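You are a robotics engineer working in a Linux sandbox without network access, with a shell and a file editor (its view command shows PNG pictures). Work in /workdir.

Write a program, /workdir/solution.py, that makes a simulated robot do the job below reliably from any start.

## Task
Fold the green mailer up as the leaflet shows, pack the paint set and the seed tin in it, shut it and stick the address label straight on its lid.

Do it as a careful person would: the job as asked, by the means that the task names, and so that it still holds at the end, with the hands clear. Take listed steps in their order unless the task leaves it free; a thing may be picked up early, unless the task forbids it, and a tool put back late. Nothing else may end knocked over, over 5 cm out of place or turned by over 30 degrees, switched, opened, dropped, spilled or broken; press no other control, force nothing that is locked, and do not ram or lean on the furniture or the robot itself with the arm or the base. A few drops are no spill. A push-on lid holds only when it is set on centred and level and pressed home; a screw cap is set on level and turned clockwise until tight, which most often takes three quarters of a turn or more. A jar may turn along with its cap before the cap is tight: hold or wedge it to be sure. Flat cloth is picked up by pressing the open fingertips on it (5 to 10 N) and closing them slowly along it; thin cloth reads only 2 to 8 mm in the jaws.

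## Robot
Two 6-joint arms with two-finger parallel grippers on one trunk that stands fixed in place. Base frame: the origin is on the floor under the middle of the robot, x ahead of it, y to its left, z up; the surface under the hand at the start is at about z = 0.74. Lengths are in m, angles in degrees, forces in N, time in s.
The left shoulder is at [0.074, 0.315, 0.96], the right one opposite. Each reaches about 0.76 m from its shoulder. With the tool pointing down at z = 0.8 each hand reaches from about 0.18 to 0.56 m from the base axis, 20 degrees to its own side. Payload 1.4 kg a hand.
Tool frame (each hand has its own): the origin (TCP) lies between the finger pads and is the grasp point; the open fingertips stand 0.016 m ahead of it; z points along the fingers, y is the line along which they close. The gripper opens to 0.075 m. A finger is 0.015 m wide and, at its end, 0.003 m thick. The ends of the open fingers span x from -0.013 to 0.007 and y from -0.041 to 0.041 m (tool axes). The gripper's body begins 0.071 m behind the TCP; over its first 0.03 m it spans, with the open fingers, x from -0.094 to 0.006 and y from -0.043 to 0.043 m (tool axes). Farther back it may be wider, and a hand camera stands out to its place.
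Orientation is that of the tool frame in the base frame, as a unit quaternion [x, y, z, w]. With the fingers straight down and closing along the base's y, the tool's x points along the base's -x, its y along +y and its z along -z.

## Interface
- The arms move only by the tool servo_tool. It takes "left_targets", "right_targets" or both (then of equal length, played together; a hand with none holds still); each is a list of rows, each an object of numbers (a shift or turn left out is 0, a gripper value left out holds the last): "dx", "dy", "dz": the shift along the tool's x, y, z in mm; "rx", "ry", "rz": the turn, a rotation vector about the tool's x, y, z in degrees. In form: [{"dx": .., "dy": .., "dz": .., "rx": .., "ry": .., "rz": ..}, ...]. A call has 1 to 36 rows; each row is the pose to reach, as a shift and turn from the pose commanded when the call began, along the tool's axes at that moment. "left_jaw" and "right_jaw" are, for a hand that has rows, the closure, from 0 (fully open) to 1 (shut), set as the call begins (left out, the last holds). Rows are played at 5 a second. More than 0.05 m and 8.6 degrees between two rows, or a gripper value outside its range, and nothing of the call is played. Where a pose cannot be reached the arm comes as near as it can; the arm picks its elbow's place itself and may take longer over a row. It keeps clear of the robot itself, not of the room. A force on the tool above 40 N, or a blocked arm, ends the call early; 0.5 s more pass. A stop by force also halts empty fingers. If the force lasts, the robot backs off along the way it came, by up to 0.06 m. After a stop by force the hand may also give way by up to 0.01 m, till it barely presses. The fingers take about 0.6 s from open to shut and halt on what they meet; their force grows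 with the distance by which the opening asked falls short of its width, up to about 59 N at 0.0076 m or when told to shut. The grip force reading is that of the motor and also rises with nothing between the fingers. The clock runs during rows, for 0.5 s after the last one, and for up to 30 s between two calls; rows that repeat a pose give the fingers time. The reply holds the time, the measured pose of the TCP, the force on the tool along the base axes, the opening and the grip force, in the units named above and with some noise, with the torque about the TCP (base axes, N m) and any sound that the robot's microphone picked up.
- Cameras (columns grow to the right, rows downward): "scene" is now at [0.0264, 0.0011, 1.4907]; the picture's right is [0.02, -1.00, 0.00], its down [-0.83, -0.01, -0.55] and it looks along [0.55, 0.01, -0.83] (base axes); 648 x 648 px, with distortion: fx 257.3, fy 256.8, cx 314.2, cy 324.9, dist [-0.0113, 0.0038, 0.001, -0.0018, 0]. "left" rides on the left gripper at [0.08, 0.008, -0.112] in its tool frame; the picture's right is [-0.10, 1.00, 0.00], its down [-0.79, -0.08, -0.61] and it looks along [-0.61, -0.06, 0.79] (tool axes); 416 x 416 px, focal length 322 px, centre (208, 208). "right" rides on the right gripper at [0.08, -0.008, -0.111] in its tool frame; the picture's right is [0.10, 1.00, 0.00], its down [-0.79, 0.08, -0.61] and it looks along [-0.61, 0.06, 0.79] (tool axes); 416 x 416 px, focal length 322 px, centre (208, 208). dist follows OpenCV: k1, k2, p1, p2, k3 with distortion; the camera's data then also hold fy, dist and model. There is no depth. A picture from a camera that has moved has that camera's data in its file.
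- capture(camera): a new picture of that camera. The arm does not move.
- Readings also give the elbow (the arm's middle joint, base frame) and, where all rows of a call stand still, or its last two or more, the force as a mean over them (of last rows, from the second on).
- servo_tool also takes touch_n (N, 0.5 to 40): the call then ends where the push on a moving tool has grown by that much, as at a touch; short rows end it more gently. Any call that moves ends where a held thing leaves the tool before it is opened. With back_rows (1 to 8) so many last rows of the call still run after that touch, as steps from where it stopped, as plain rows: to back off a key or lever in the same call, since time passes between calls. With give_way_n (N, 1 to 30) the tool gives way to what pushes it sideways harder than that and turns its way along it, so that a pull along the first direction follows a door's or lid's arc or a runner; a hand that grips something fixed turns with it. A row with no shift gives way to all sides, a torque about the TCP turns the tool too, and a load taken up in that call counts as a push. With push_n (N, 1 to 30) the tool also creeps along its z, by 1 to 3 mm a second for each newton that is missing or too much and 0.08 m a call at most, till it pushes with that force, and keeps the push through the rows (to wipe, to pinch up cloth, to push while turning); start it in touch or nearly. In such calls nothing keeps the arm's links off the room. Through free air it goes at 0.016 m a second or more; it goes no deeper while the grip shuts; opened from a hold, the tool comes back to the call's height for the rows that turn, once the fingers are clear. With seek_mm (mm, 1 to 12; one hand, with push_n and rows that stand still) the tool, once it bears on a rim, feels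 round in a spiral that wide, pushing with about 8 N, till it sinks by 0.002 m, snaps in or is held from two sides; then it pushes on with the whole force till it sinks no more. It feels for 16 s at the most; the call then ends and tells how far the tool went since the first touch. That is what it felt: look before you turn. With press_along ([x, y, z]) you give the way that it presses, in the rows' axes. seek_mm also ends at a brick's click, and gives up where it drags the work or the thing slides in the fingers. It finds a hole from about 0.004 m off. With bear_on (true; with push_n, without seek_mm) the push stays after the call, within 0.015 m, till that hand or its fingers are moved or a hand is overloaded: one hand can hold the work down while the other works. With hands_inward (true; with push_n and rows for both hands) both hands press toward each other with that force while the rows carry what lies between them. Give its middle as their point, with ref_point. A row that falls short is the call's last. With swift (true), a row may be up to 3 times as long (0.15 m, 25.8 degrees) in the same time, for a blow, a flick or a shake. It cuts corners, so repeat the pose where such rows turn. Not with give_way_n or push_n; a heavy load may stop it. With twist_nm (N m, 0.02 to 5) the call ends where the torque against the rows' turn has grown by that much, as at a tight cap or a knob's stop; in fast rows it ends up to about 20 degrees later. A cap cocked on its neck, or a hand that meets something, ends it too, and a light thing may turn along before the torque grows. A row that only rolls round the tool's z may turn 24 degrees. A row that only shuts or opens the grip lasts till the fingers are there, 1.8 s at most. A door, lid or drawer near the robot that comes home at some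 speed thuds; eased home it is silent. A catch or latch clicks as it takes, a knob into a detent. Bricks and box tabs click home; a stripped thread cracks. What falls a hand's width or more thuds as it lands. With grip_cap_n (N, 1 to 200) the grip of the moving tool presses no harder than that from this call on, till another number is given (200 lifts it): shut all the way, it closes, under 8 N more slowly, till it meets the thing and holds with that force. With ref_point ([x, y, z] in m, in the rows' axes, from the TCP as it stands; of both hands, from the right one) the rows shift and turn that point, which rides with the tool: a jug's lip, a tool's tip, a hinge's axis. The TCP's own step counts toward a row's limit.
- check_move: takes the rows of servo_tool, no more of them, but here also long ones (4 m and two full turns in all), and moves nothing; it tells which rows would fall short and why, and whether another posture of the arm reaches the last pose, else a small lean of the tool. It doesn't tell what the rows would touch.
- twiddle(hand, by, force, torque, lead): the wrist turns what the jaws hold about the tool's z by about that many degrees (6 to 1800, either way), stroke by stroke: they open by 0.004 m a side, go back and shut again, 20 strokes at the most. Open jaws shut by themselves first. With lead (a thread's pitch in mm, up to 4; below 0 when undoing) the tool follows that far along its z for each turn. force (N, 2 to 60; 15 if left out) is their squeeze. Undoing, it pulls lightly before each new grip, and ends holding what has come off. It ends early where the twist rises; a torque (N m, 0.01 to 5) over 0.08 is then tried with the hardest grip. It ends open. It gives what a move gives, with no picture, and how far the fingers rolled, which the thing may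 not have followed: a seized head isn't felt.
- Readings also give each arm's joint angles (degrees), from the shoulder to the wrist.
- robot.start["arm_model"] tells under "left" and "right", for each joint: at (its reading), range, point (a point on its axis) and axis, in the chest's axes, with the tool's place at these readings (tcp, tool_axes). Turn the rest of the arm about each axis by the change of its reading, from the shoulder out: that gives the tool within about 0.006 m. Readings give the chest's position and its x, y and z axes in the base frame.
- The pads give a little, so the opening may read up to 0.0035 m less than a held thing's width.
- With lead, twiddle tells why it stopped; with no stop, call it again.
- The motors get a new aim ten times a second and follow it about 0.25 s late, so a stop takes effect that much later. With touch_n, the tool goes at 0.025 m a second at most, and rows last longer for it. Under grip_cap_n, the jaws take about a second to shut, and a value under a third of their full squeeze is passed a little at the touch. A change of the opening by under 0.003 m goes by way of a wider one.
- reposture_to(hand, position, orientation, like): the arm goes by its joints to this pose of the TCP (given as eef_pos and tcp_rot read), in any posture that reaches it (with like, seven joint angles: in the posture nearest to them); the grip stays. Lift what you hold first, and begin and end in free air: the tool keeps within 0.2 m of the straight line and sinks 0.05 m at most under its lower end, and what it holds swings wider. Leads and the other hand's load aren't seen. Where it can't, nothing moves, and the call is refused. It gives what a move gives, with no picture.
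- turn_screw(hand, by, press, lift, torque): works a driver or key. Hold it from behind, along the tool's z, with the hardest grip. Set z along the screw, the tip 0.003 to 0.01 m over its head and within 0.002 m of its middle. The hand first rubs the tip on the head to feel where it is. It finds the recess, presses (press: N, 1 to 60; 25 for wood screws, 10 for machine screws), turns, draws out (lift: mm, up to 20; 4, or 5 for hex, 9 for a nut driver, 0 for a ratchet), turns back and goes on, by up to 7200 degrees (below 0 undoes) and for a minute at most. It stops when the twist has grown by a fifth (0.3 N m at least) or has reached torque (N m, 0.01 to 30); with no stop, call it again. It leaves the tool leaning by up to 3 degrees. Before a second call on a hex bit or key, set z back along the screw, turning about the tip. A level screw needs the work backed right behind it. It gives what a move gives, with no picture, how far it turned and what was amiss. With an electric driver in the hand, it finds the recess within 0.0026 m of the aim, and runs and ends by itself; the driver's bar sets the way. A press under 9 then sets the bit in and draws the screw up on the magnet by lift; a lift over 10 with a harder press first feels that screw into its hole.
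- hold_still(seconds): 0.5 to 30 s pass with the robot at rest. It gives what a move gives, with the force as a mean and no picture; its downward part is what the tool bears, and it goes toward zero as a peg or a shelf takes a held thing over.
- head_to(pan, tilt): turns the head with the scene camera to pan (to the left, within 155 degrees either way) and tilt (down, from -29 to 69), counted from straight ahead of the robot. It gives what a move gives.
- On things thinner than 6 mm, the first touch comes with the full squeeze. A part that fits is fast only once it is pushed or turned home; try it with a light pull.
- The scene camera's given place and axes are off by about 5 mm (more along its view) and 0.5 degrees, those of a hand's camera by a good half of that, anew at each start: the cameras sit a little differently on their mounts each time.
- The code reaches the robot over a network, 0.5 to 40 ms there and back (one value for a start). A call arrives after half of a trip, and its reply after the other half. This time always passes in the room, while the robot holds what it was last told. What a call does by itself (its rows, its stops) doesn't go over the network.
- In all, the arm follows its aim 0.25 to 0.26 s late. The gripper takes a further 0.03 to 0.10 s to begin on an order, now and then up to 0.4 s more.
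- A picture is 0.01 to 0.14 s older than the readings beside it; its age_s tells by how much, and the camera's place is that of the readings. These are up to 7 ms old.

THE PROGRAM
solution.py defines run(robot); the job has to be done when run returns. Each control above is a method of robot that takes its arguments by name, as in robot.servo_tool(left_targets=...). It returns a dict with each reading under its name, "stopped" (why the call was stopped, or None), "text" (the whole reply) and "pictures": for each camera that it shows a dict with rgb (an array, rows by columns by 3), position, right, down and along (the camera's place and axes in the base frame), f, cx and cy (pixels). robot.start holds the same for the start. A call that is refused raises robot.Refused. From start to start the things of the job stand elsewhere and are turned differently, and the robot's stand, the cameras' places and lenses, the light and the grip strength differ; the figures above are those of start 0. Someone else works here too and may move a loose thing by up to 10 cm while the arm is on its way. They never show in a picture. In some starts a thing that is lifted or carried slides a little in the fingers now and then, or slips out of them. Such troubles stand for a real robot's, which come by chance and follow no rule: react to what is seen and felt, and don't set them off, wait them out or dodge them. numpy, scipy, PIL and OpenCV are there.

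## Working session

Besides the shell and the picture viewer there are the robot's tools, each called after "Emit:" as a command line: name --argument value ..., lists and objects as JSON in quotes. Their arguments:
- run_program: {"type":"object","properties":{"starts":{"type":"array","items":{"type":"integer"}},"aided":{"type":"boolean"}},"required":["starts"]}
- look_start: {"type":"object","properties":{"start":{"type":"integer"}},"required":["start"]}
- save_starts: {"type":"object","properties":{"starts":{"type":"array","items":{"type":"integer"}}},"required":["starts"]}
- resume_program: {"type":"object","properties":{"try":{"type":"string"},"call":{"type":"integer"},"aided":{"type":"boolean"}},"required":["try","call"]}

Start 0 reads:
t: 0.0
left_eef_pos: [0.2131, 0.513, 1.0172]
left_tcp_rot: [0.001, 1.0, 0.008, -0.002]
left_force: [-0.2, -0.9, 1.1]
left_ft_torque: [0.03, -0.03, 0.02]
left_grip_width: 0.0749
left_grasp_force: 0.2
left_joint angles: [-46.7, 3.9, 0.0, 92.1, 83.4, 90.8, -46.8]
left_elbow: [0.0862, 0.3271, 1.2231]
right_eef_pos: [0.2717, -0.0271, 0.9559]
right_tcp_rot: [-0.002, 1.0, -0.001, 0.0]
right_force: [0.3, 0.0, 0.2]
right_ft_torque: [0.02, -0.01, -0.04]
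right_grip_width: 0.075
right_grasp_force: 0.0
right_joint angles: [46.9, 22.7, 0.0, 82.7, 74.6, 90.1, 46.7]
right_elbow: [0.1435, -0.2101, 1.2064]
chest position: [0.0, 0.0, 0.9599]
chest axes: [[1.0, 0.0004, 0.0], [-0.0004, 1.0, 0.0], [0.0, 0.0, 1.0]]
head pan, tilt: [0.9, 56.6]
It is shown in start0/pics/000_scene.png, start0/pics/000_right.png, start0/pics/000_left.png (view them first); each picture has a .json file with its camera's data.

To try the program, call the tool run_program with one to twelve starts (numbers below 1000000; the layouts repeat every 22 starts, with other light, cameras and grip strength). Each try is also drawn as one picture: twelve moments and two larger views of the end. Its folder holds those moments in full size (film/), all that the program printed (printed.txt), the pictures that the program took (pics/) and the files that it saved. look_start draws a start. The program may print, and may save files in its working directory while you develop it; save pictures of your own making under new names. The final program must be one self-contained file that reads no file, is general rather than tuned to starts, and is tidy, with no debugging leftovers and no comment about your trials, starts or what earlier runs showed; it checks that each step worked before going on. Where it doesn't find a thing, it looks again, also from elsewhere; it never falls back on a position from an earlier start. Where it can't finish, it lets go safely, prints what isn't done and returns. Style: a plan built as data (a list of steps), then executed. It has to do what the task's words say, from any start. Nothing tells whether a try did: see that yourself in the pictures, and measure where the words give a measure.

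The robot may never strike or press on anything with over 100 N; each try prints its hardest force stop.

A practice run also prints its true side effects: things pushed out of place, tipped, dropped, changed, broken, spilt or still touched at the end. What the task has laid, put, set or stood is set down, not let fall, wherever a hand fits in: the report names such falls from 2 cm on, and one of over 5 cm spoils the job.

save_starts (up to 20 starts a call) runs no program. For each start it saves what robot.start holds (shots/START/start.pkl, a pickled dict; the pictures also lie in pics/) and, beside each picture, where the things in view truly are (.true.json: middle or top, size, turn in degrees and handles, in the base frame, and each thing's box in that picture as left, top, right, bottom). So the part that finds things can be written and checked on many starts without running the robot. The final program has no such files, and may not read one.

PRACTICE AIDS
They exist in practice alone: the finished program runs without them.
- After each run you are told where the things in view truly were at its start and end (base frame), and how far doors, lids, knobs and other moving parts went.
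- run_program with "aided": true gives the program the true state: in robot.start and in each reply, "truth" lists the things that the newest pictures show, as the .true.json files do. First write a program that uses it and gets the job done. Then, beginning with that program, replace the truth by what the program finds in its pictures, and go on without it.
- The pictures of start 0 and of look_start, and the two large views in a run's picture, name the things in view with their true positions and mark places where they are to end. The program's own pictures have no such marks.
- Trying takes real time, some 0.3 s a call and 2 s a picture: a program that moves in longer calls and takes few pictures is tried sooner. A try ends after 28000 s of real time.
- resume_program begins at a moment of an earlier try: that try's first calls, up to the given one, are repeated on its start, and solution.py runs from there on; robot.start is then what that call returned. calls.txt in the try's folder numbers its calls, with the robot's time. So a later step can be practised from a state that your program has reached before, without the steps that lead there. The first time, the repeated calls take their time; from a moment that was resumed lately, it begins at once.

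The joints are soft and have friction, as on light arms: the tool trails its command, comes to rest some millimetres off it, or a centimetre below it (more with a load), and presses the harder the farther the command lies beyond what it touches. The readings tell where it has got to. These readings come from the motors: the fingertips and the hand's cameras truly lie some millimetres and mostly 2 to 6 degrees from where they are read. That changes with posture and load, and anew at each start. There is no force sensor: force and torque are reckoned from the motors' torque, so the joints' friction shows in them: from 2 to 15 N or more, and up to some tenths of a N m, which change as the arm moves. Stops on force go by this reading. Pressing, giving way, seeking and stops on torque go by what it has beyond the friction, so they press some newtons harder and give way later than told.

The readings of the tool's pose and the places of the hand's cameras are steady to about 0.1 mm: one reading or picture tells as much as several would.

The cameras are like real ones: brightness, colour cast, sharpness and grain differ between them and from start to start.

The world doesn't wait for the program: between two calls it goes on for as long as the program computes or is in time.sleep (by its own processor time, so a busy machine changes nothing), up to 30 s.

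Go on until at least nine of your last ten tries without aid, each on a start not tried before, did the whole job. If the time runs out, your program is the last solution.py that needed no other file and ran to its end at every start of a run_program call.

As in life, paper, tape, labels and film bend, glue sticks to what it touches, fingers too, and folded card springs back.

```bash
cd /workdir; ls -laR . | head -50; cat start0/pics/*.json; nproc; free -g
```

```text
.:
total 16
drwxr-xr-x  4 agent agent 4096 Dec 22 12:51 .
drwxr-xr-x 22 root  root  4096 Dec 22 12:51 ..
drwxr-xr-x  2 agent agent 4096 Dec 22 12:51 pics
drwxr-xr-x  3 agent agent 4096 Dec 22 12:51 start0

./pics:
total 8
drwxr-xr-x 2 agent agent 4096 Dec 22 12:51 .
drwxr-xr-x 4 agent agent 4096 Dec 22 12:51 ..

./start0:
total 12
drwxr-xr-x 3 agent agent 4096 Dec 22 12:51 .
drwxr-xr-x 4 agent agent 4096 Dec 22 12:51 ..
drwxr-xr-x 2 agent agent 4096 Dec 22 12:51 pics

./start0/pics:
total 1024
drwxr-xr-x 2 agent agent   4096 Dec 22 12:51 .
drwxr-xr-x 3 agent agent   4096 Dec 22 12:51 ..
-rw-r--r-- 1 agent agent    197 Jan  1  1970 000_left.json
-rw-r--r-- 1 agent agent 204823 Jan  1  1970 000_left.png
-rw-r--r-- 1 agent agent    197 Jan  1  1970 000_right.json
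-rw-r--r-- 1 agent agent 220047 Jan  1  1970 000_right.png
-rw-r--r-- 1 agent agent    275 Jan  1  1970 000_scene.json
-rw-r--r-- 1 agent agent 597657 Jan  1  1970 000_scene.png
{"position": [0.1331, 0.5187, 1.1288], "right": [0.101, 0.9948, 0.0154], "down": [0.788, -0.0895, 0.6091], "along": [0.6074, -0.0493, -0.7929], "f": 321.5, "cx": 208.0, "cy": 208.0, "age_s": 0.031}{"position": [0.1916, -0.0358, 1.067], "right": [-0.0981, 0.9952, -0.002], "down": [0.786, 0.0787, 0.6132], "along": [0.6104, 0.0586, -0.7899], "f": 321.5, "cx": 208.0, "cy": 208.0, "age_s": 0.015}{"position": [0.0264, 0.0011, 1.4907], "right": [0.0157, -0.9999, 0.0], "down": [-0.8345, -0.0131, -0.5509], "along": [0.5508, 0.0087, -0.8346], "f": 257.3, "cx": 314.2, "cy": 324.9, "fy": 256.8, "dist": [-0.0113, 0.0038, 0.001, -0.0018, 0], "model": "radial", "age_s": 0.03}2
               total        used        free      shared  buff/cache   available
Mem:               3           0           3           0           0           3
Swap:              0           0           0
```

View /workdir/start0/pics/000_scene.png

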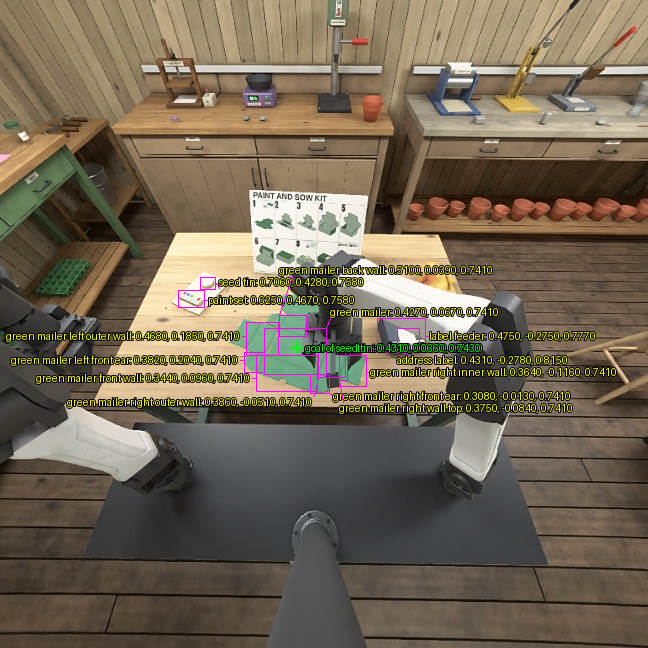

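View /workdir/start0/pics/000_right.png

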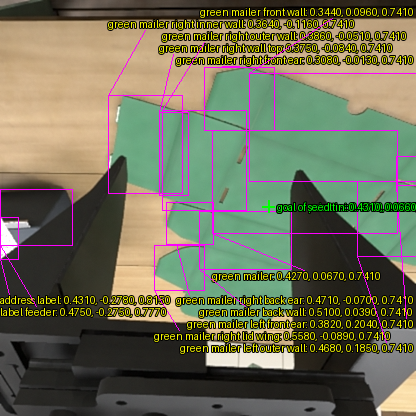

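View /workdir/start0/pics/000_left.png

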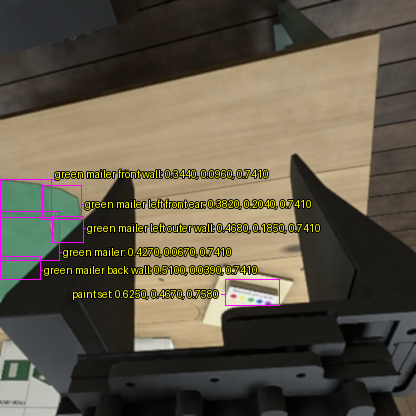

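Emit:
save_starts --starts '[0,1,2,3,4,5,6,7,8,9,10,11,12,13,14,15,16,17,18,19]'

```text
shots/0: start.pkl, pics/000_scene.true.json, pics/000_right.true.json, pics/000_left.true.json
shots/1: start.pkl, pics/000_scene.true.json, pics/000_right.true.json, pics/000_left.true.json
shots/2: start.pkl, pics/000_scene.true.json, pics/000_right.true.json, pics/000_left.true.json
shots/3: start.pkl, pics/000_scene.true.json, pics/000_right.true.json, pics/000_left.true.json
shots/4: start.pkl, pics/000_scene.true.json, pics/000_right.true.json, pics/000_left.true.json
shots/5: start.pkl, pics/000_scene.true.json, pics/000_right.true.json, pics/000_left.true.json
shots/6: start.pkl, pics/000_scene.true.json, pics/000_right.true.json, pics/000_left.true.json
shots/7: start.pkl, pics/000_scene.true.json, pics/000_right.true.json, pics/000_left.true.json
shots/8: start.pkl, pics/000_scene.true.json, pics/000_right.true.json, pics/000_left.true.json
shots/9: start.pkl, pics/000_scene.true.json, pics/000_right.true.json, pics/000_left.true.json
shots/10: start.pkl, pics/000_scene.true.json, pics/000_right.true.json, pics/000_left.true.json
shots/11: start.pkl, pics/000_scene.true.json, pics/000_right.true.json, pics/000_left.true.json
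shots/12: start.pkl, pics/000_scene.true.json, pics/000_right.true.json, pics/000_left.true.json
shots/13: start.pkl, pics/000_scene.true.json, pics/000_right.true.json, pics/000_left.true.json
shots/14: start.pkl, pics/000_scene.true.json, pics/000_right.true.json, pics/000_left.true.json
shots/15: start.pkl, pics/000_scene.true.json, pics/000_right.true.json, pics/000_left.true.json
shots/16: start.pkl, pics/000_scene.true.json, pics/000_right.true.json, pics/000_left.true.json
shots/17: start.pkl, pics/000_scene.true.json, pics/000_right.true.json, pics/000_left.true.json
shots/18: start.pkl, pics/000_scene.true.json, pics/000_right.true.json, pics/000_left.true.json
shots/19: start.pkl, pics/000_scene.true.json, pics/000_right.true.json, pics/000_left.true.json
```

Emit:
save_starts --starts '[20,21,22,23]'

```text
shots/20: start.pkl, pics/000_scene.true.json, pics/000_right.true.json, pics/000_left.true.json
shots/21: start.pkl, pics/000_scene.true.json, pics/000_right.true.json, pics/000_left.true.json
shots/22: start.pkl, pics/000_scene.true.json, pics/000_right.true.json, pics/000_left.true.json
shots/23: start.pkl, pics/000_scene.true.json, pics/000_right.true.json, pics/000_left.true.json
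```

```bash
cd /workdir; ls shots/0/pics; python3 -c "
import json,pickle
d=json.load(open('shots/0/pics/000_scene.true.json'))
print(type(d))
for x in (d if isinstance(d,list) else d.items()): print(x)
s=pickle.load(open('shots/0/start.pkl','rb'))
for k,v in s.items():
    if k!='pictures': print(k,':',v)
    else:
        for c,p in v.items(): print(c,{a:(b if a!='rgb' else b.shape) for a,b in p.items()})
"; python3 --version; pip list 2>/dev/null
```

```text
000_left.json
000_left.png
000_left.true.json
000_right.json
000_right.png
000_right.true.json
000_scene.json
000_scene.png
000_scene.true.json
<class 'dict'>
('time_s', 0.0)
('things', [{'name': 'green mailer', 'centre': [0.427, 0.067, 0.741], 'size': [0.186, 0.113, 0.003], 'yaw': -109.0, 'tilt': 0, 'foot_top_z': [0.74, 0.743], 'box': [264, 328, 326, 374]}, {'name': 'paint set', 'centre': [0.625, 0.467, 0.758], 'size': [0.09, 0.034, 0.018], 'yaw': 64.0, 'tilt': 0, 'foot_top_z': [0.749, 0.767], 'box': [178, 290, 204, 307]}, {'name': 'green mailer inside', 'top': [0.431, 0.066, 0.743], 'size': [0.142, 0.086], 'yaw': -109.0}, {'name': 'seed tin', 'centre': [0.706, 0.428, 0.758], 'size': [0.05, 0.05, 0.018], 'yaw': 64.0, 'tilt': 0, 'foot_top_z': [0.749, 0.767], 'box': [200, 277, 215, 289]}, {'name': 'address label', 'centre': [0.431, -0.278, 0.815], 'size': [0.05, 0.076, 0.0], 'yaw': -85.0, 'tilt': 0, 'foot_top_z': [0.815, 0.816], 'box': [397, 328, 419, 350]}, {'name': 'green mailer right front ear', 'centre': [0.308, -0.013, 0.741], 'handles': [[0.305, -0.033, 0.741]], 'moves': 'turns', 'axis': [-0.95, 0.33, 0.0], 'pivot': [0.314, 0.011, 0.741], 'now': -0.0, 'shut_open': [90.0, 0.0], 'box': [310, 374, 329, 393]}, {'name': 'green mailer right wall top', 'centre': [0.375, -0.084, 0.741], 'moves': 'turns', 'axis': [-0.95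, 0.33, 0.0], 'pivot': [0.376, -0.081, 0.741], 'now': 0.0, 'shut_open': [90.0, 0.0], 'box': [339, 355, 347, 380]}, {'name': 'green mailer right outer wall', 'centre': [0.386, -0.051, 0.741], 'moves': 'turns', 'axis': [-0.95, 0.33, 0.0], 'pivot': [0.397, -0.021, 0.741], 'now': -0.0, 'shut_open': [90.0, 0.0], 'box': [318, 351, 345, 377]}, {'name': 'green mailer right inner wall', 'centre': [0.364, -0.116, 0.741], 'handles': [[0.356, -0.138, 0.741]], 'moves': 'turns', 'axis': [-0.95, 0.33, 0.0], 'pivot': [0.374, -0.087, 0.741], 'now': 0.0, 'shut_open': [90.0, 0.0], 'box': [339, 355, 366, 386]}, {'name': 'green mailer front wall', 'centre': [0.344, 0.096, 0.741], 'moves': 'turns', 'axis': [0.33, 0.95, 0.0], 'pivot': [0.374, 0.086, 0.741], 'now': 0.0, 'shut_open': [90.0, 0.0], 'box': [256, 355, 317, 391]}, {'name': 'green mailer right back ear', 'centre': [0.471, -0.07, 0.741], 'handles': [[0.461, -0.087, 0.741]], 'moves': 'turns', 'axis': [-0.95, 0.33, 0.0], 'pivot': [0.482, -0.047, 0.741], 'now': 0.0, 'shut_open': [90.0, 0.0]}, {'name': 'green mailer back wall', 'centre': [0.51, 0.039, 0.741], 'moves': 'turns', 'axis': [-0.33, -0.95, 0.0], 'pivot': [0.48, 0.049, 0.741], 'now': -0.0, 'shut_open': [90.0, 0.0], 'box': [279, 315, 306, 336]}, {'name': 'green mailer left front ear', 'centre': [0.382, 0.204, 0.741], 'handles': [[0.392, 0.221, 0.741]], 'moves': 'turns', 'axis': [0.95, -0.33, 0.0], 'pivot': [0.372, 0.181, 0.741], 'now': -0.0, 'shut_open': [90.0, 0.0], 'box': [244, 352, 264, 372]}, {'name': 'green mailer right lid wing', 'centre': [0.558, -0.089, 0.741], 'handles': [[0.561, -0.114, 0.741]], 'moves': 'turns', 'axis': [-0.95, 0.33, 0.0], 'pivot': [0.564, -0.067, 0.741], 'now': 0.0, 'shut_open': [90.0, 0.0]}, {'name': 'green mailer left outer wall', 'centre': [0.468, 0.185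, 0.741], 'moves': 'turns', 'axis': [0.95, -0.33, 0.0], 'pivot': [0.457, 0.155, 0.741], 'now': -0.0, 'shut_open': [90.0, 0.0], 'box': [246, 322, 278, 355]}, {'name': 'label feeder', 'centre': [0.475, -0.275, 0.777], 'size': [0.12, 0.118, 0.075], 'yaw': -85.0, 'tilt': 0, 'foot_top_z': [0.74, 0.815], 'box': [377, 318, 425, 352]}])
stopped : None
text : t: 0.0
left_eef_pos: [0.2131, 0.513, 1.0172]
left_tcp_rot: [0.001, 1.0, 0.008, -0.002]
left_force: [-0.2, -0.9, 1.1]
left_ft_torque: [0.03, -0.03, 0.02]
left_grip_width: 0.0749
left_grasp_force: 0.2
left_joint angles: [-46.7, 3.9, 0.0, 92.1, 83.4, 90.8, -46.8]
left_elbow: [0.0862, 0.3271, 1.2231]
right_eef_pos: [0.2717, -0.0271, 0.9559]
right_tcp_rot: [-0.002, 1.0, -0.001, 0.0]
right_force: [0.3, 0.0, 0.2]
right_ft_torque: [0.02, -0.01, -0.04]
right_grip_width: 0.075
right_grasp_force: 0.0
right_joint angles: [46.9, 22.7, 0.0, 82.7, 74.6, 90.1, 46.7]
right_elbow: [0.1435, -0.2101, 1.2064]
chest position: [0.0, 0.0, 0.9599]
chest axes: [[1.0, 0.0004, 0.0], [-0.0004, 1.0, 0.0], [0.0, 0.0, 1.0]]
head pan, tilt: [0.9, 56.6]
t : 0.0
left_eef_pos : [0.2131, 0.513, 1.0172]
left_tcp_rot : [0.001, 1.0, 0.008, -0.002]
left_force : [-0.2, -0.9, 1.1]
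left_ft_torque : [0.03, -0.03, 0.02]
left_grip_width : 0.0749
left_grasp_force : 0.2
left_joint angles : [-46.7, 3.9, 0.0, 92.1, 83.4, 90.8, -46.8]
left_elbow : [0.0862, 0.3271, 1.2231]
right_eef_pos : [0.2717, -0.0271, 0.9559]
right_tcp_rot : [-0.002, 1.0, -0.001, 0.0]
right_force : [0.3, 0.0, 0.2]
right_ft_torque : [0.02, -0.01, -0.04]
right_grip_width : 0.075
right_grasp_force : 0.0
right_joint angles : [46.9, 22.7, 0.0, 82.7, 74.6, 90.1, 46.7]
right_elbow : [0.1435, -0.2101, 1.2064]
chest position : [0.0, 0.0, 0.9599]
chest axes : [[1.0, 0.0004, 0.0], [-0.0004, 1.0, 0.0], [0.0, 0.0, 1.0]]
head pan, tilt : [0.9, 56.6]
scene {'position': array([2.6400e-02, 1.1000e-03, 1.4907e+00]), 'right': array([ 0.0157, -0.9999,  0.    ]), 'down': array([-0.8345, -0.0131, -0.5509]), 'along': array([ 0.5508,  0.0087, -0.8346]), 'f': 257.3, 'cx': 314.2, 'cy': 324.9, 'fy': 256.8, 'dist': array([-0.0113,  0.0038,  0.001 , -0.0018,  0.    ]), 'model': 'radial', 'age_s': 0.03, 'rgb': (648, 648, 3)}
right {'position': array([ 0.1916, -0.0358,  1.067 ]), 'right': array([-0.0981,  0.9952, -0.002 ]), 'down': array([0.786 , 0.0787, 0.6132]), 'along': array([ 0.6104,  0.0586, -0.7899]), 'f': 321.5, 'cx': 208.0, 'cy': 208.0, 'age_s': 0.015, 'rgb': (416, 416, 3)}
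left {'position': array([0.1331, 0.5187, 1.1288]), 'right': array([0.101 , 0.9948, 0.0154]), 'down': array([ 0.788 , -0.0895,  0.6091]), 'along': array([ 0.6074, -0.0493, -0.7929]), 'f': 321.5, 'cx': 208.0, 'cy': 208.0, 'age_s': 0.031, 'rgb': (416, 416, 3)}
arm_model : {'left': {'at': [-46.7, 3.9, 0.0, 92.13, 83.4, 90.78, -46.8], 'range': [[-148.0, 173.0], [-88.0, 118.0], [0.0, 0.0], [2.0, 175.0], [-88.0, 88.0], [2.0, 178.0], [-118.0, 118.0]], 'point': [[0.06, 0.3, -0.0409], [0.0737, 0.3145, 0.0], [0.0737, 0.3145, 0.0], [0.0861, 0.3276, 0.2634], [0.2575, 0.5095, 0.2973], [0.2851, 0.5388, 0.2237], [0.2579, 0.5106, 0.188]], 'axis': [[0.0, 0.0, -1.0], [-0.7278, 0.6858, 0.0], [0.0, 0.0, 0.0], [-0.7278, 0.6858, 0.0], [-0.7278, 0.6858, 0.0], [0.6858, 0.7277, 0.0097], [0.0033, -0.0165, 0.9999]], 'slides': [False, False, False, False, False, False, False], 'tcp': [0.2134, 0.5129, 0.0572], 'tool_axes': [[-1.0, 0.0017, 0.0033], [0.0018, 0.9999, 0.0165], [-0.0033, 0.0165, -0.9999]]}, 'right': {'at': [46.88, 22.73, 0.0, 82.69, 74.62, 90.08, 46.74], 'range': [[-148.0, 173.0], [-88.0, 118.0], [0.0, 0.0], [2.0, 175.0], [-88.0, 88.0], [2.0, 178.0], [-118.0, 118.0]], 'point': [[0.06, -0.3, -0.0409], [0.0737, -0.2854, 0.0], [0.0737, -0.2854, 0.0], [0.1434, -0.2109, 0.2435], [0.3157, -0.0269, 0.2362], [0.3427, 0.0019, 0.1622], [0.3157, -0.027, 0.1269]], 'axis': [[0.0, 0.0, 1.0], [-0.7299, 0.6836, 0.0], [0.0, 0.0, 0.0], [-0.7299, 0.6836, 0.0], [-0.7299, 0.6836, 0.0], [-0.6836, -0.7299, 0.0006], [0.0006, -0.0013, -1.0]], 'slides': [False, False, False, False, False, False, False], 'tcp': [0.2718, -0.0273, -0.0041], 'tool_axes': [[-1.0, -0.0024, -0.0006], [-0.0024, 1.0, -0.0013], [0.0006, -0.0013, -1.0]]}}
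Python 3.13.15
```

View /workdir/shots/0/pics/000_scene.png

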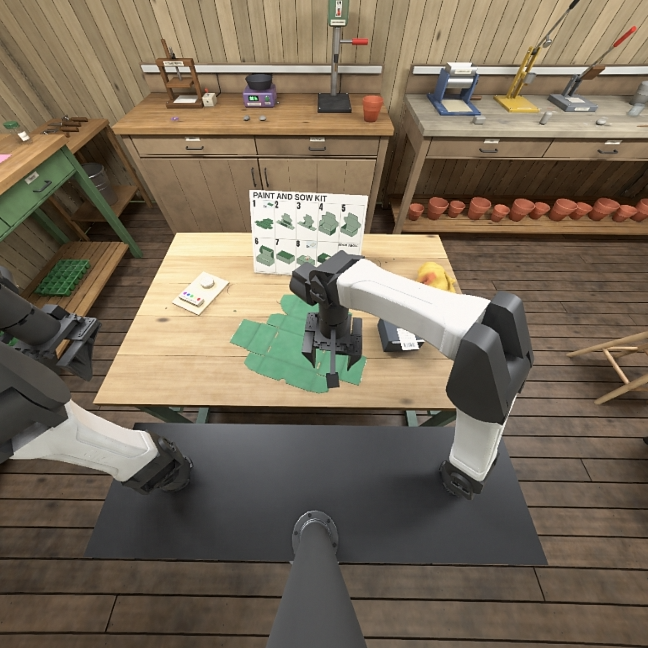

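```bash
cd /workdir; mkdir -p tmp; cat > tools_montage.py <<'E'
import sys,cv2,numpy as np
ims=[]
for s in range(24):
    im=cv2.imread(f'shots/{s}/pics/000_scene.png')[170:430,80:560]
    cv2.putText(im,str(s),(5,25),0,0.8,(0,0,255),2)
    ims.append(im)
for k in range(2):
    g=np.vstack([np.hstack(ims[k*12+r*3:k*12+r*3+3]) for r in range(4)])
    cv2.imwrite(f'tmp/m{k}.png',g)
E
python3 tools_montage.py; python3 -c "
import json
for s in range(24):
    th={}
    for c in ['scene','left','right']:
        for t in json.load(open(f'shots/{s}/pics/000_{c}.true.json'))['things']: th[t['name']]=t
    print('---',s)
    for n,t in th.items():
        if 'moves' not in t: print('  ',n,t.get('centre',t.get('top')),t['size'],t['yaw'],t.get('foot_top_z'))
"
```

```text
--- 0
   green mailer [0.427, 0.067, 0.741] [0.186, 0.113, 0.003] -109.0 [0.74, 0.743]
   paint set [0.625, 0.467, 0.758] [0.09, 0.034, 0.018] 64.0 [0.749, 0.767]
   green mailer inside [0.431, 0.066, 0.743] [0.142, 0.086] -109.0 None
   seed tin [0.706, 0.428, 0.758] [0.05, 0.05, 0.018] 64.0 [0.749, 0.767]
   address label [0.431, -0.278, 0.815] [0.05, 0.076, 0.0] -85.0 [0.815, 0.816]
   label feeder [0.475, -0.275, 0.777] [0.12, 0.118, 0.075] -85.0 [0.74, 0.815]
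--- 1
   green mailer [0.535, 0.043, 0.741] [0.186, 0.113, 0.003] 44.0 [0.74, 0.743]
   paint set [0.404, 0.361, 0.758] [0.09, 0.034, 0.018] 140.0 [0.749, 0.767]
   green mailer inside [0.533, 0.046, 0.743] [0.142, 0.086] 44.0 None
   seed tin [0.463, 0.43, 0.758] [0.05, 0.05, 0.018] 140.0 [0.749, 0.767]
   address label [0.437, -0.235, 0.815] [0.05, 0.076, 0.0] -120.0 [0.815, 0.816]
   gift board [0.435, 0.398, 0.744] [0.13, 0.18, 0.009] 140.0 [0.74, 0.749]
   label feeder [0.476, -0.258, 0.777] [0.12, 0.118, 0.075] -120.0 [0.74, 0.815]
--- 2
   green mailer [0.434, 0.142, 0.741] [0.186, 0.113, 0.003] 148.0 [0.74, 0.743]
   paint set [0.6, 0.433, 0.758] [0.09, 0.034, 0.018] 150.0 [0.749, 0.767]
   green mailer inside [0.432, 0.138, 0.743] [0.142, 0.086] 148.0 None
   seed tin [0.646, 0.511, 0.758] [0.05, 0.05, 0.018] 150.0 [0.749, 0.767]
   address label [0.481, -0.246, 0.815] [0.05, 0.076, 0.0] -82.0 [0.815, 0.816]
--- 3
   green mailer [0.366, 0.048, 0.741] [0.186, 0.113, 0.003] -79.0 [0.74, 0.743]
   paint set [0.551, 0.301, 0.758] [0.09, 0.034, 0.018] 162.0 [0.749, 0.767]
   green mailer inside [0.37, 0.048, 0.743] [0.142, 0.086] -79.0 None
   seed tin [0.579, 0.386, 0.758] [0.05, 0.05, 0.018] 162.0 [0.749, 0.767]
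   address label [0.45, -0.347, 0.815] [0.05, 0.076, 0.0] -81.0 [0.815, 0.816]
   label feeder [0.494, -0.34, 0.777] [0.12, 0.118, 0.075] -81.0 [0.74, 0.815]
--- 4
   green mailer [0.466, 0.093, 0.741] [0.186, 0.113, 0.003] 154.0 [0.74, 0.743]
   paint set [0.386, 0.536, 0.758] [0.09, 0.034, 0.018] -17.0 [0.749, 0.767]
   green mailer inside [0.465, 0.089, 0.743] [0.142, 0.086] 154.0 None
   seed tin [0.359, 0.45, 0.758] [0.05, 0.05, 0.018] -17.0 [0.749, 0.767]
   address label [0.391, -0.255, 0.815] [0.05, 0.076, 0.0] -100.0 [0.815, 0.816]
   gift board [0.372, 0.49, 0.744] [0.13, 0.18, 0.009] -17.0 [0.74, 0.749]
--- 5
   green mailer [0.527, 0.019, 0.741] [0.186, 0.113, 0.003] 76.0 [0.74, 0.743]
   paint set [0.393, 0.315, 0.758] [0.09, 0.034, 0.018] 173.0 [0.749, 0.767]
   green mailer inside [0.523, 0.02, 0.743] [0.142, 0.086] 76.0 None
   seed tin [0.404, 0.405, 0.758] [0.05, 0.05, 0.018] 173.0 [0.749, 0.767]
   address label [0.418, -0.26, 0.815] [0.05, 0.076, 0.0] -98.0 [0.815, 0.816]
   gift board [0.399, 0.363, 0.744] [0.13, 0.18, 0.009] 173.0 [0.74, 0.749]
   label feeder [0.463, -0.266, 0.777] [0.12, 0.118, 0.075] -98.0 [0.74, 0.815]
--- 6
   green mailer [0.408, 0.0, 0.741] [0.186, 0.113, 0.003] -53.0 [0.74, 0.743]
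   paint set [0.578, 0.368, 0.758] [0.09, 0.034, 0.018] 86.0 [0.749, 0.767]
   green mailer inside [0.411, 0.002, 0.743] [0.142, 0.086] -53.0 None
   seed tin [0.668, 0.362, 0.758] [0.05, 0.05, 0.018] 86.0 [0.749, 0.767]
   address label [0.456, -0.348, 0.815] [0.05, 0.076, 0.0] -99.0 [0.815, 0.816]
--- 7
   green mailer [0.519, 0.123, 0.741] [0.186, 0.113, 0.003] 151.0 [0.74, 0.743]
   green mailer inside [0.518, 0.119, 0.743] [0.142, 0.086] 151.0 None
   seed tin [0.704, 0.423, 0.758] [0.05, 0.05, 0.018] 70.0 [0.749, 0.767]
   label feeder [0.521, -0.273, 0.777] [0.12, 0.118, 0.075] -108.0 [0.74, 0.815]
--- 8
   green mailer [0.446, 0.103, 0.741] [0.186, 0.113, 0.003] -83.0 [0.74, 0.743]
   paint set [0.489, 0.442, 0.758] [0.09, 0.034, 0.018] 47.0 [0.749, 0.767]
   green mailer inside [0.45, 0.104, 0.743] [0.142, 0.086] -83.0 None
   seed tin [0.555, 0.381, 0.758] [0.05, 0.05, 0.018] 47.0 [0.749, 0.767]
   address label [0.46, -0.293, 0.815] [0.05, 0.076, 0.0] -103.0 [0.815, 0.816]
   gift board [0.524, 0.409, 0.744] [0.13, 0.18, 0.009] 47.0 [0.74, 0.749]
--- 9
   green mailer [0.351, 0.207, 0.741] [0.186, 0.113, 0.003] -86.0 [0.74, 0.743]
   paint set [0.584, 0.571, 0.758] [0.09, 0.034, 0.018] -41.0 [0.749, 0.767]
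   green mailer inside [0.355, 0.207, 0.743] [0.142, 0.086] -86.0 None
   seed tin [0.525, 0.503, 0.758] [0.05, 0.05, 0.018] -41.0 [0.749, 0.767]
   address label [0.438, -0.205, 0.815] [0.05, 0.076, 0.0] -89.0 [0.815, 0.816]
--- 10
   green mailer [0.39, -0.076, 0.741] [0.186, 0.113, 0.003] -81.0 [0.74, 0.743]
   paint set [0.596, 0.186, 0.758] [0.09, 0.034, 0.018] -95.0 [0.749, 0.767]
   green mailer inside [0.394, -0.076, 0.743] [0.142, 0.086] -81.0 None
   seed tin [0.507, 0.194, 0.758] [0.05, 0.05, 0.018] -95.0 [0.749, 0.767]
   address label [0.379, -0.408, 0.815] [0.05, 0.076, 0.0] -80.0 [0.815, 0.816]
   label feeder [0.424, -0.4, 0.777] [0.12, 0.118, 0.075] -80.0 [0.74, 0.815]
--- 11
   green mailer [0.482, 0.034, 0.741] [0.186, 0.113, 0.003] -64.0 [0.74, 0.743]
   paint set [0.725, 0.391, 0.758] [0.09, 0.034, 0.018] -86.0 [0.749, 0.767]
   green mailer inside [0.486, 0.036, 0.743] [0.142, 0.086] -64.0 None
   seed tin [0.636, 0.385, 0.758] [0.05, 0.05, 0.018] -86.0 [0.749, 0.767]
--- 12
   green mailer [0.458, -0.105, 0.741] [0.186, 0.113, 0.003] -105.0 [0.74, 0.743]
   paint set [0.491, 0.331, 0.758] [0.09, 0.034, 0.018] 38.0 [0.749, 0.767]
   green mailer inside [0.462, -0.106, 0.743] [0.142, 0.086] -105.0 None
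   seed tin [0.546, 0.26, 0.758] [0.05, 0.05, 0.018] 38.0 [0.749, 0.767]
   address label [0.543, -0.415, 0.815] [0.05, 0.076, 0.0] -82.0 [0.815, 0.816]
--- 13
   green mailer [0.449, 0.074, 0.741] [0.186, 0.113, 0.003] -114.0 [0.74, 0.743]
   paint set [0.425, 0.369, 0.758] [0.09, 0.034, 0.018] -180.0 [0.749, 0.767]
   green mailer inside [0.452, 0.073, 0.743] [0.142, 0.086] -114.0 None
   seed tin [0.425, 0.459, 0.758] [0.05, 0.05, 0.018] -180.0 [0.749, 0.767]
   address label [0.414, -0.292, 0.815] [0.05, 0.076, 0.0] -100.0 [0.815, 0.816]
   label feeder [0.458, -0.3, 0.777] [0.12, 0.118, 0.075] -100.0 [0.74, 0.815]
   gift board [0.425, 0.417, 0.744] [0.13, 0.18, 0.009] -180.0 [0.74, 0.749]Traceback (most recent call last):
  File "<string>", line 9, in <module>
    if 'moves' not in t: print('  ',n,t.get('centre',t.get('top')),t['size'],t['yaw'],t.get('foot_top_z'))
                                                                   ~^^^^^^^^
KeyError: 'size'
```

View /workdir/tmp/m0.png

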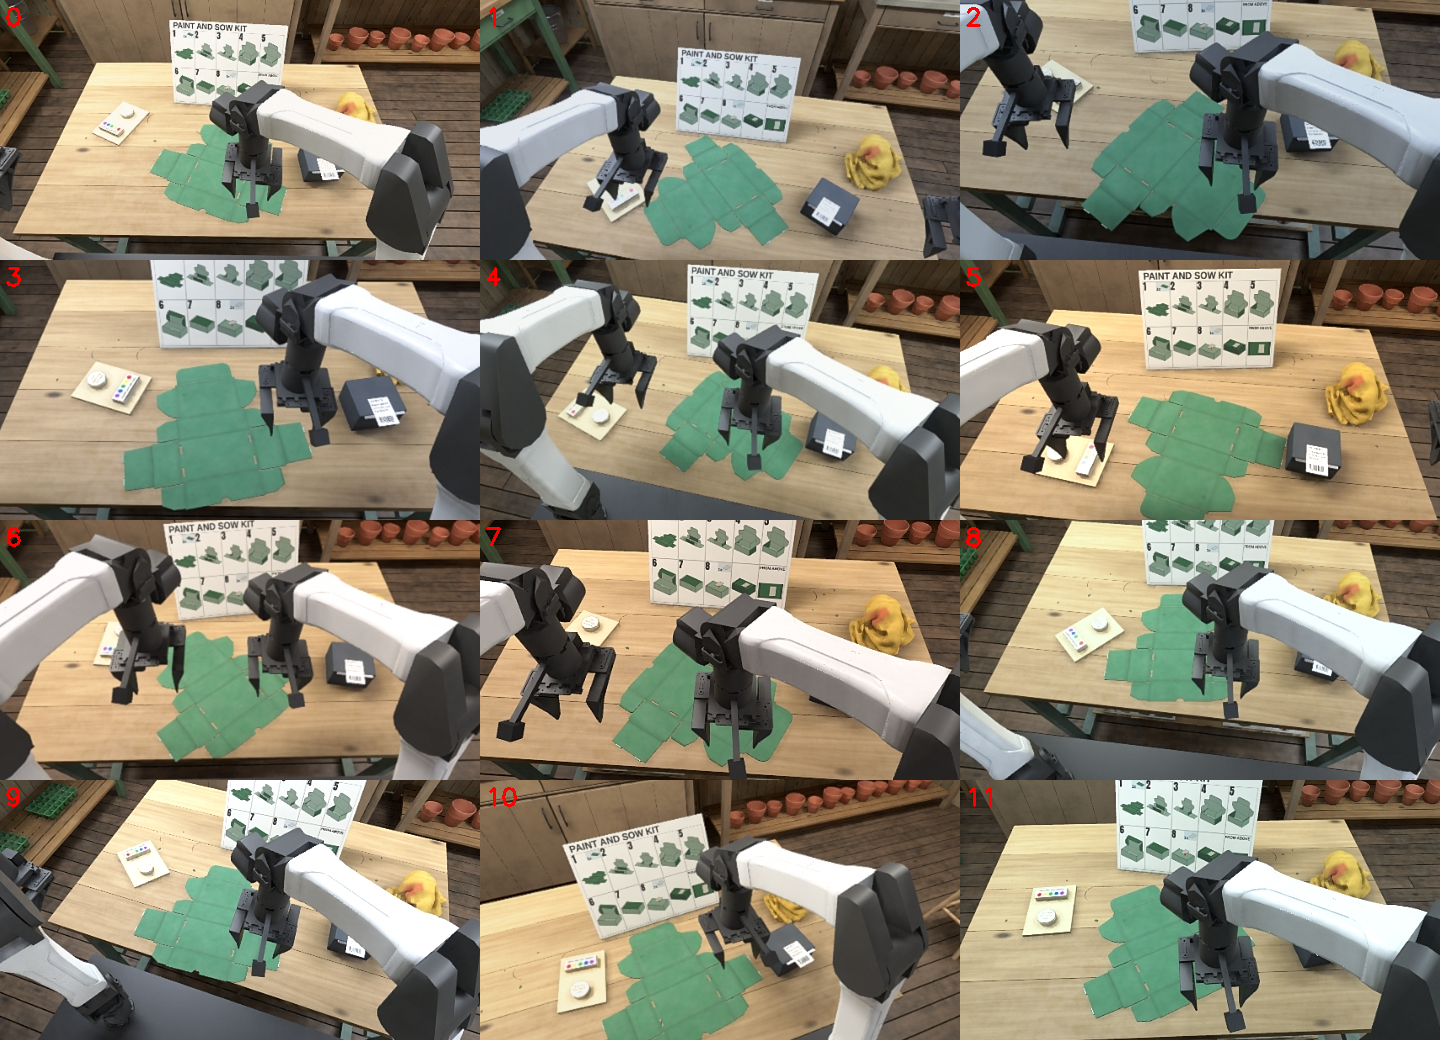

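View /workdir/tmp/m1.png

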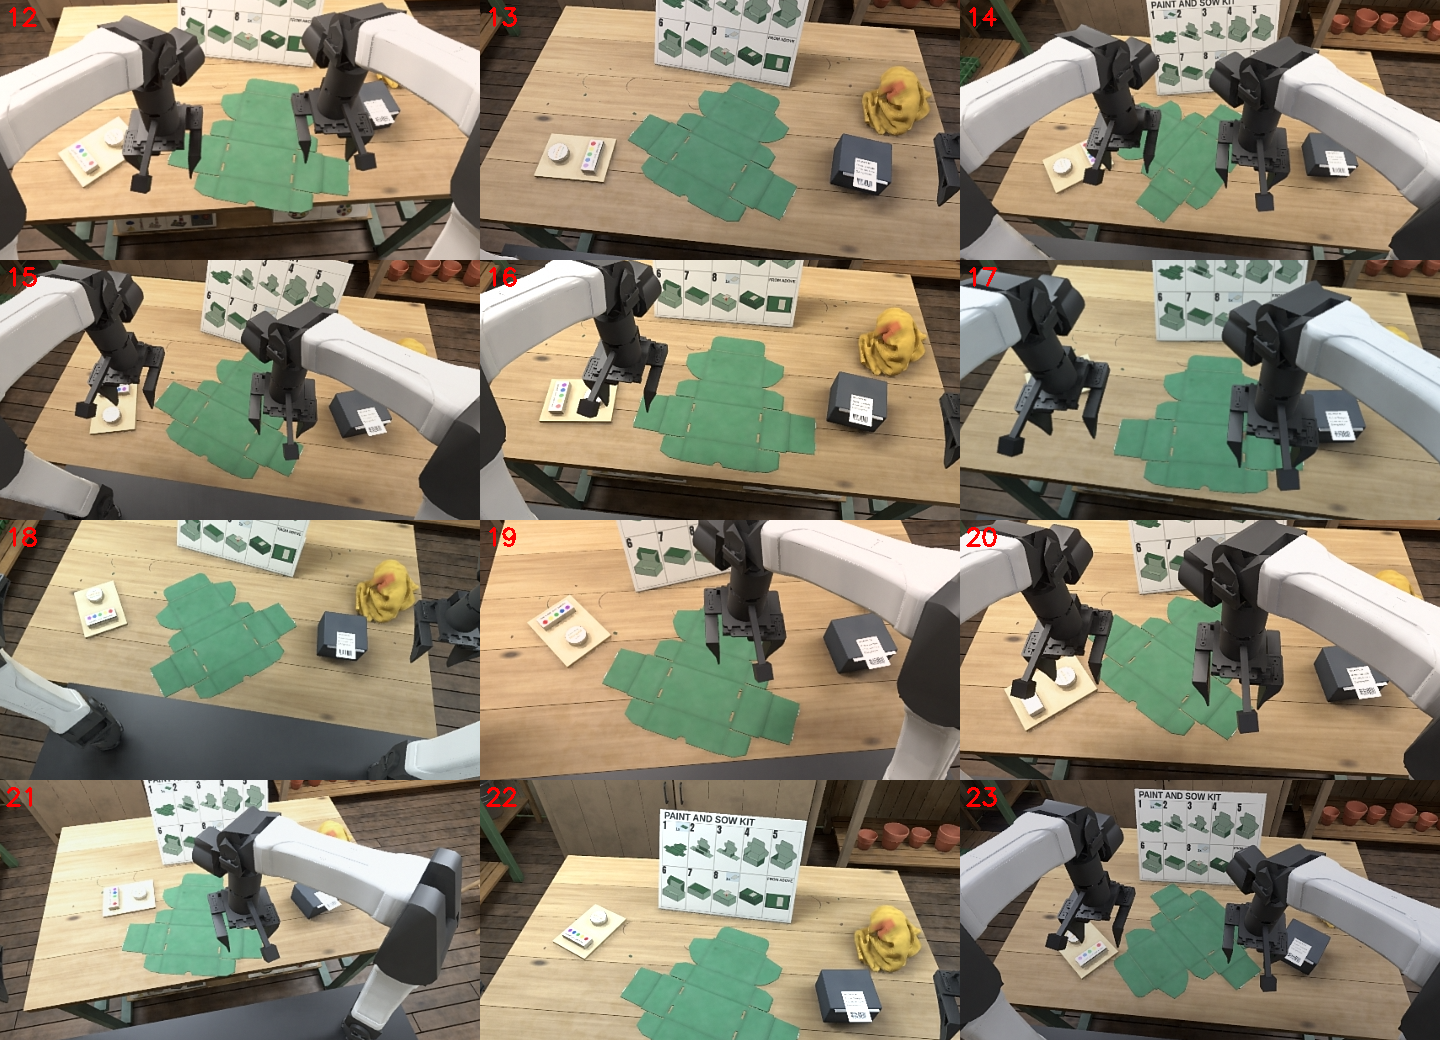

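```bash
cd /workdir; python3 -c "
import json,numpy as np,collections,pickle
acc=collections.defaultdict(list)
for s in range(24):
    th={}
    for c in ['scene','left','right']:
        for t in json.load(open(f'shots/{s}/pics/000_{c}.true.json'))['things']: th[t['name']]=t
    st=pickle.load(open(f'shots/{s}/start.pkl','rb'))
    g=lambda n:(th[n]['centre'][:2],th[n].get('yaw')) if n in th else None
    print(s,'M',g('green mailer'),'P',g('paint set'),'T',g('seed tin'),'L',g('address label'),round(st['pictures']['scene']['f']),round(st['pictures']['left']['f']),round(st['pictures']['right']['f']),st['head pan, tilt'],st['pictures']['scene']['position'], [ (n,t) for n,t in th.items() if 'size' not in t and 'moves' not in t])
    m=th['green mailer'];a=np.radians(m['yaw']);R=np.array([[np.cos(a),-np.sin(a),0],[np.sin(a),np.cos(a),0],[0,0,1]])
    for n,t in th.items():
        if 'moves' in t:
            f=lambda p:R.T@(np.array(p)-m['centre'])*1000
            acc[n].append(np.r_[f(t['centre'])[:2],f(t['pivot'])[:2],(R.T@t['axis'])[:2],f(t['handles'][0])[:2] if 'handles' in t else [0,0],t['shut_open']])
for n,v in acc.items(): print(n,len(v),np.round(np.mean(v,0),1))
"
python3 -c "
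import cv2
im=cv2.imread('shots/13/pics/000_scene.png')[130:270,240:420]
cv2.imwrite('tmp/a.png',cv2.resize(im,None,fx=6,fy=6,interpolation=cv2.INTER_CUBIC))
im=cv2.imread('shots/13/pics/000_scene.png')[240:400,120:510]
cv2.imwrite('tmp/b.png',cv2.resize(im,None,fx=4,fy=4,interpolation=cv2.INTER_CUBIC))
"
```

```text
0 M ([0.427, 0.067], -109.0) P ([0.625, 0.467], 64.0) T ([0.706, 0.428], 64.0) L ([0.431, -0.278], -85.0) 257 322 322 [0.9, 56.6] [2.6400e-02 1.1000e-03 1.4907e+00] []
1 M ([0.535, 0.043], 44.0) P ([0.404, 0.361], 140.0) T ([0.463, 0.43], 140.0) L ([0.437, -0.235], -120.0) 271 322 322 [10.2, 50.4] [0.0317 0.014  1.4988] []
2 M ([0.434, 0.142], 148.0) P ([0.6, 0.433], 150.0) T ([0.646, 0.511], 150.0) L ([0.481, -0.246], -82.0) 331 322 322 [5.9, 60.5] [0.0215 0.007  1.4859] []
3 M ([0.366, 0.048], -79.0) P ([0.551, 0.301], 162.0) T ([0.579, 0.386], 162.0) L ([0.45, -0.347], -81.0) 334 322 322 [0.4, 57.7] [2.5100e-02 4.0000e-04 1.4892e+00] []
4 M ([0.466, 0.093], 154.0) P ([0.386, 0.536], -17.0) T ([0.359, 0.45], -17.0) L ([0.391, -0.255], -100.0) 262 322 322 [12.2, 59.5] [0.0214 0.0146 1.487 ] []
5 M ([0.527, 0.019], 76.0) P ([0.393, 0.315], 173.0) T ([0.404, 0.405], 173.0) L ([0.418, -0.26], -98.0) 313 322 322 [5.6, 54.2] [0.0286 0.0074 1.4938] []
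6 M ([0.408, 0.0], -53.0) P ([0.578, 0.368], 86.0) T ([0.668, 0.362], 86.0) L ([0.456, -0.348], -99.0) 287 322 322 [-0.8, 58.0] [ 2.480e-02 -1.000e-03  1.489e+00] []
7 M ([0.519, 0.123], 151.0) P None T ([0.704, 0.423], 70.0) L None 338 322 322 [3.9, 54.8] [0.0282 0.0051 1.493 ] []
8 M ([0.446, 0.103], -83.0) P ([0.489, 0.442], 47.0) T ([0.555, 0.381], 47.0) L ([0.46, -0.293], -103.0) 286 322 322 [6.7, 61.9] [0.0197 0.0077 1.4843] []
9 M ([0.351, 0.207], -86.0) P ([0.584, 0.571], -41.0) T ([0.525, 0.503], -41.0) L ([0.438, -0.205], -89.0) 270 322 322 [19.0, 62.3] [0.016  0.0214 1.4838] []
10 M ([0.39, -0.076], -81.0) P ([0.596, 0.186], -95.0) T ([0.507, 0.194], -95.0) L ([0.379, -0.408], -80.0) 292 322 322 [-20.0, 52.3] [ 0.0263 -0.0264  1.4963] []
11 M ([0.482, 0.034], -64.0) P ([0.725, 0.391], -86.0) T ([0.636, 0.385], -86.0) L None 332 322 322 [-2.1, 54.7] [ 0.0284 -0.0028  1.4931] []
12 M ([0.458, -0.105], -105.0) P ([0.491, 0.331], 38.0) T ([0.546, 0.26], 38.0) L ([0.543, -0.415], -82.0) 343 322 322 [-4.1, 58.2] [ 0.0244 -0.005   1.4887] []
13 M ([0.449, 0.074], -114.0) P ([0.425, 0.369], -180.0) T ([0.425, 0.459], -180.0) L ([0.414, -0.292], -100.0) 337 322 322 [6.2, 59.0] [0.0232 0.0075 1.4877] [('yellow painting shirt', {'name': 'yellow painting shirt', 'centre': [0.689, -0.43, 0.772], 'corners': [[0.582, -0.382, 0.741], [0.735, -0.544, 0.753], [0.799, -0.45, 0.744], [0.613, -0.34, 0.756]], 'top_z': 0.851, 'own_corners': [[0.605, -0.439, 0.742], [0.675, -0.425, 0.741], [0.734, -0.527, 0.741], [0.629, -0.355, 0.741]], 'lies_open': 0.21, 'neck': [0.776, -0.456, 0.742], 'box': [113, 276, 235, 370]})]
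14 M ([0.476, 0.049], -29.0) P ([0.445, 0.365], -142.0) T ([0.389, 0.436], -142.0) L ([0.447, -0.346], -87.0) 281 322 322 [5.8, 58.9] [0.0234 0.007  1.4878] []
15 M ([0.373, 0.099], -111.0) P ([0.433, 0.456], -75.0) T ([0.346, 0.431], -75.0) L ([0.405, -0.289], -69.0) 282 322 322 [8.8, 62.2] [0.019  0.0101 1.4839] []
16 M ([0.44, 0.021], -94.0) P ([0.459, 0.448], 6.0) T ([0.468, 0.358], 6.0) L ([0.467, -0.293], -100.0) 337 322 322 [6.3, 59.8] [0.0222 0.0075 1.4867] []
17 M ([0.429, 0.034], -88.0) P None T ([0.547, 0.49], -148.0) L ([0.476, -0.26], -81.0) 345 322 322 [7.9, 56.7] [0.0256 0.0099 1.4905] []
18 M ([0.375, 0.092], -50.0) P ([0.404, 0.481], 122.0) T ([0.481, 0.528], 122.0) L ([0.395, -0.237], -90.0) 276 322 322 [9.1, 68.8] [0.0105 0.0091 1.4769] [('yellow painting shirt', {'name': 'yellow painting shirt', 'centre': [0.639, -0.38, 0.772], 'corners': [[0.532, -0.333, 0.741], [0.684, -0.494, 0.753], [0.749, -0.4, 0.744], [0.563, -0.29, 0.756]], 'top_z': 0.851, 'own_corners': [[0.555, -0.39, 0.742], [0.625, -0.376, 0.741], [0.684, -0.478, 0.741], [0.579, -0.306, 0.741]], 'lies_open': 0.21, 'neck': [0.726, -0.406, 0.742], 'box': [113, 241, 245, 350]})]
19 M ([0.351, 0.001], -114.0) P ([0.589, 0.349], -50.0) T ([0.52, 0.291], -50.0) L ([0.389, -0.39], -83.0) 349 322 322 [-4.4, 63.1] [ 0.0184 -0.0049  1.4828] []
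20 M ([0.467, 0.098], -125.0) P ([0.367, 0.402], 39.0) T ([0.424, 0.332], 39.0) L ([0.419, -0.347], -79.0) 349 322 322 [2.9, 59.6] [0.0228 0.0035 1.487 ] []
21 M ([0.428, 0.055], -104.0) P ([0.639, 0.312], 2.0) T ([0.642, 0.222], 2.0) L ([0.459, -0.394], -72.0) 258 322 322 [-10.5, 61.5] [ 0.0195 -0.0121  1.4847] []
22 M ([0.427, 0.067], -109.0) P ([0.625, 0.467], 64.0) T ([0.706, 0.428], 64.0) L ([0.431, -0.278], -86.0) 335 322 322 [4.2, 49.6] [0.0335 0.0058 1.5   ] [('yellow painting shirt', {'name': 'yellow painting shirt', 'centre': [0.689, -0.43, 0.772], 'corners': [[0.582, -0.383, 0.741], [0.734, -0.544, 0.753], [0.799, -0.45, 0.744], [0.613, -0.34, 0.756]], 'top_z': 0.851, 'own_corners': [[0.605, -0.44, 0.742], [0.675, -0.426, 0.741], [0.734, -0.528, 0.741], [0.629, -0.356, 0.741]], 'lies_open': 0.21, 'neck': [0.776, -0.456, 0.742], 'box': [132, 282, 252, 372]})]
23 M ([0.535, 0.042], 44.0) P ([0.405, 0.361], 140.0) T ([0.463, 0.43], 140.0) L ([0.437, -0.235], -120.0) 277 322 322 [5.7, 57.0] [0.0255 0.0071 1.4901] []
green mailer right front ear 20 [114.8 -86.6  89.9 -88.7  -0.   -1.  134.4 -82.9  90.    0. ]
green mailer right wall top 20 [ 1.599e+02 -1.000e-01  1.564e+02 -1.000e-01 -0.000e+00 -1.000e+00
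  0.000e+00  0.000e+00  9.000e+01  0.000e+00]
green mailer right outer wall 20 [125.1  -0.2  93.1  -0.   -0.   -1.    0.    0.   90.    0. ]
green mailer right inner wall 21 [ 1.940e+02 -1.000e-01  1.630e+02 -0.000e+00 -0.000e+00 -1.000e+00
  2.174e+02 -0.000e+00  9.000e+01  0.000e+00]
green mailer front wall 18 [  0.  -87.7  -0.1 -56.6  -1.    0.    0.    0.   90.    0. ]
green mailer right back ear 19 [115.1  86.5  89.9  88.7  -0.   -1.  134.5  82.6  90.    0. ]
green mailer back wall 19 [-0.1 88.  -0.1 56.5  1.  -0.   0.   0.  90.   0. ]
green mailer left front ear 16 [-115.1  -86.7  -89.8  -88.8    0.     1.  -134.4  -82.8   90.     0. ]
green mailer right lid wing 12 [105.6 174.6  82.4 172.7  -0.   -1.  128.3 186.   90.    0. ]
green mailer left outer wall 15 [-1.249e+02 -0.000e+00 -9.320e+01 -1.000e-01  0.000e+00  1.000e+00
  0.000e+00  0.000e+00  9.000e+01  0.000e+00]
green mailer tuck flap 6 [  1.1 257.1   0.8 229.    1.   -0.    0.8 277.1  90.    0. ]
green mailer lid 8 [  0.4 174.5   0.3 119.6   1.   -0.    0.    0.   90.    0. ]
green mailer left lid wing 6 [-104.2  175.1  -81.1  173.     0.     1.  -127.1  186.8   90.     0. ]
green mailer left back ear 10 [-114.9   86.7  -89.7   88.9    0.     1.  -134.2   83.    90.     0. ]
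green mailer left wall top 15 [-1.599e+02  1.000e-01 -1.564e+02  2.000e-01  0.000e+00  1.000e+00
  0.000e+00  0.000e+00  9.000e+01  0.000e+00]
green mailer left inner wall 13 [-1.941e+02  2.000e-01 -1.630e+02  1.000e-01  0.000e+00  1.000e+00
 -2.174e+02  2.000e-01  9.000e+01  0.000e+00]
```

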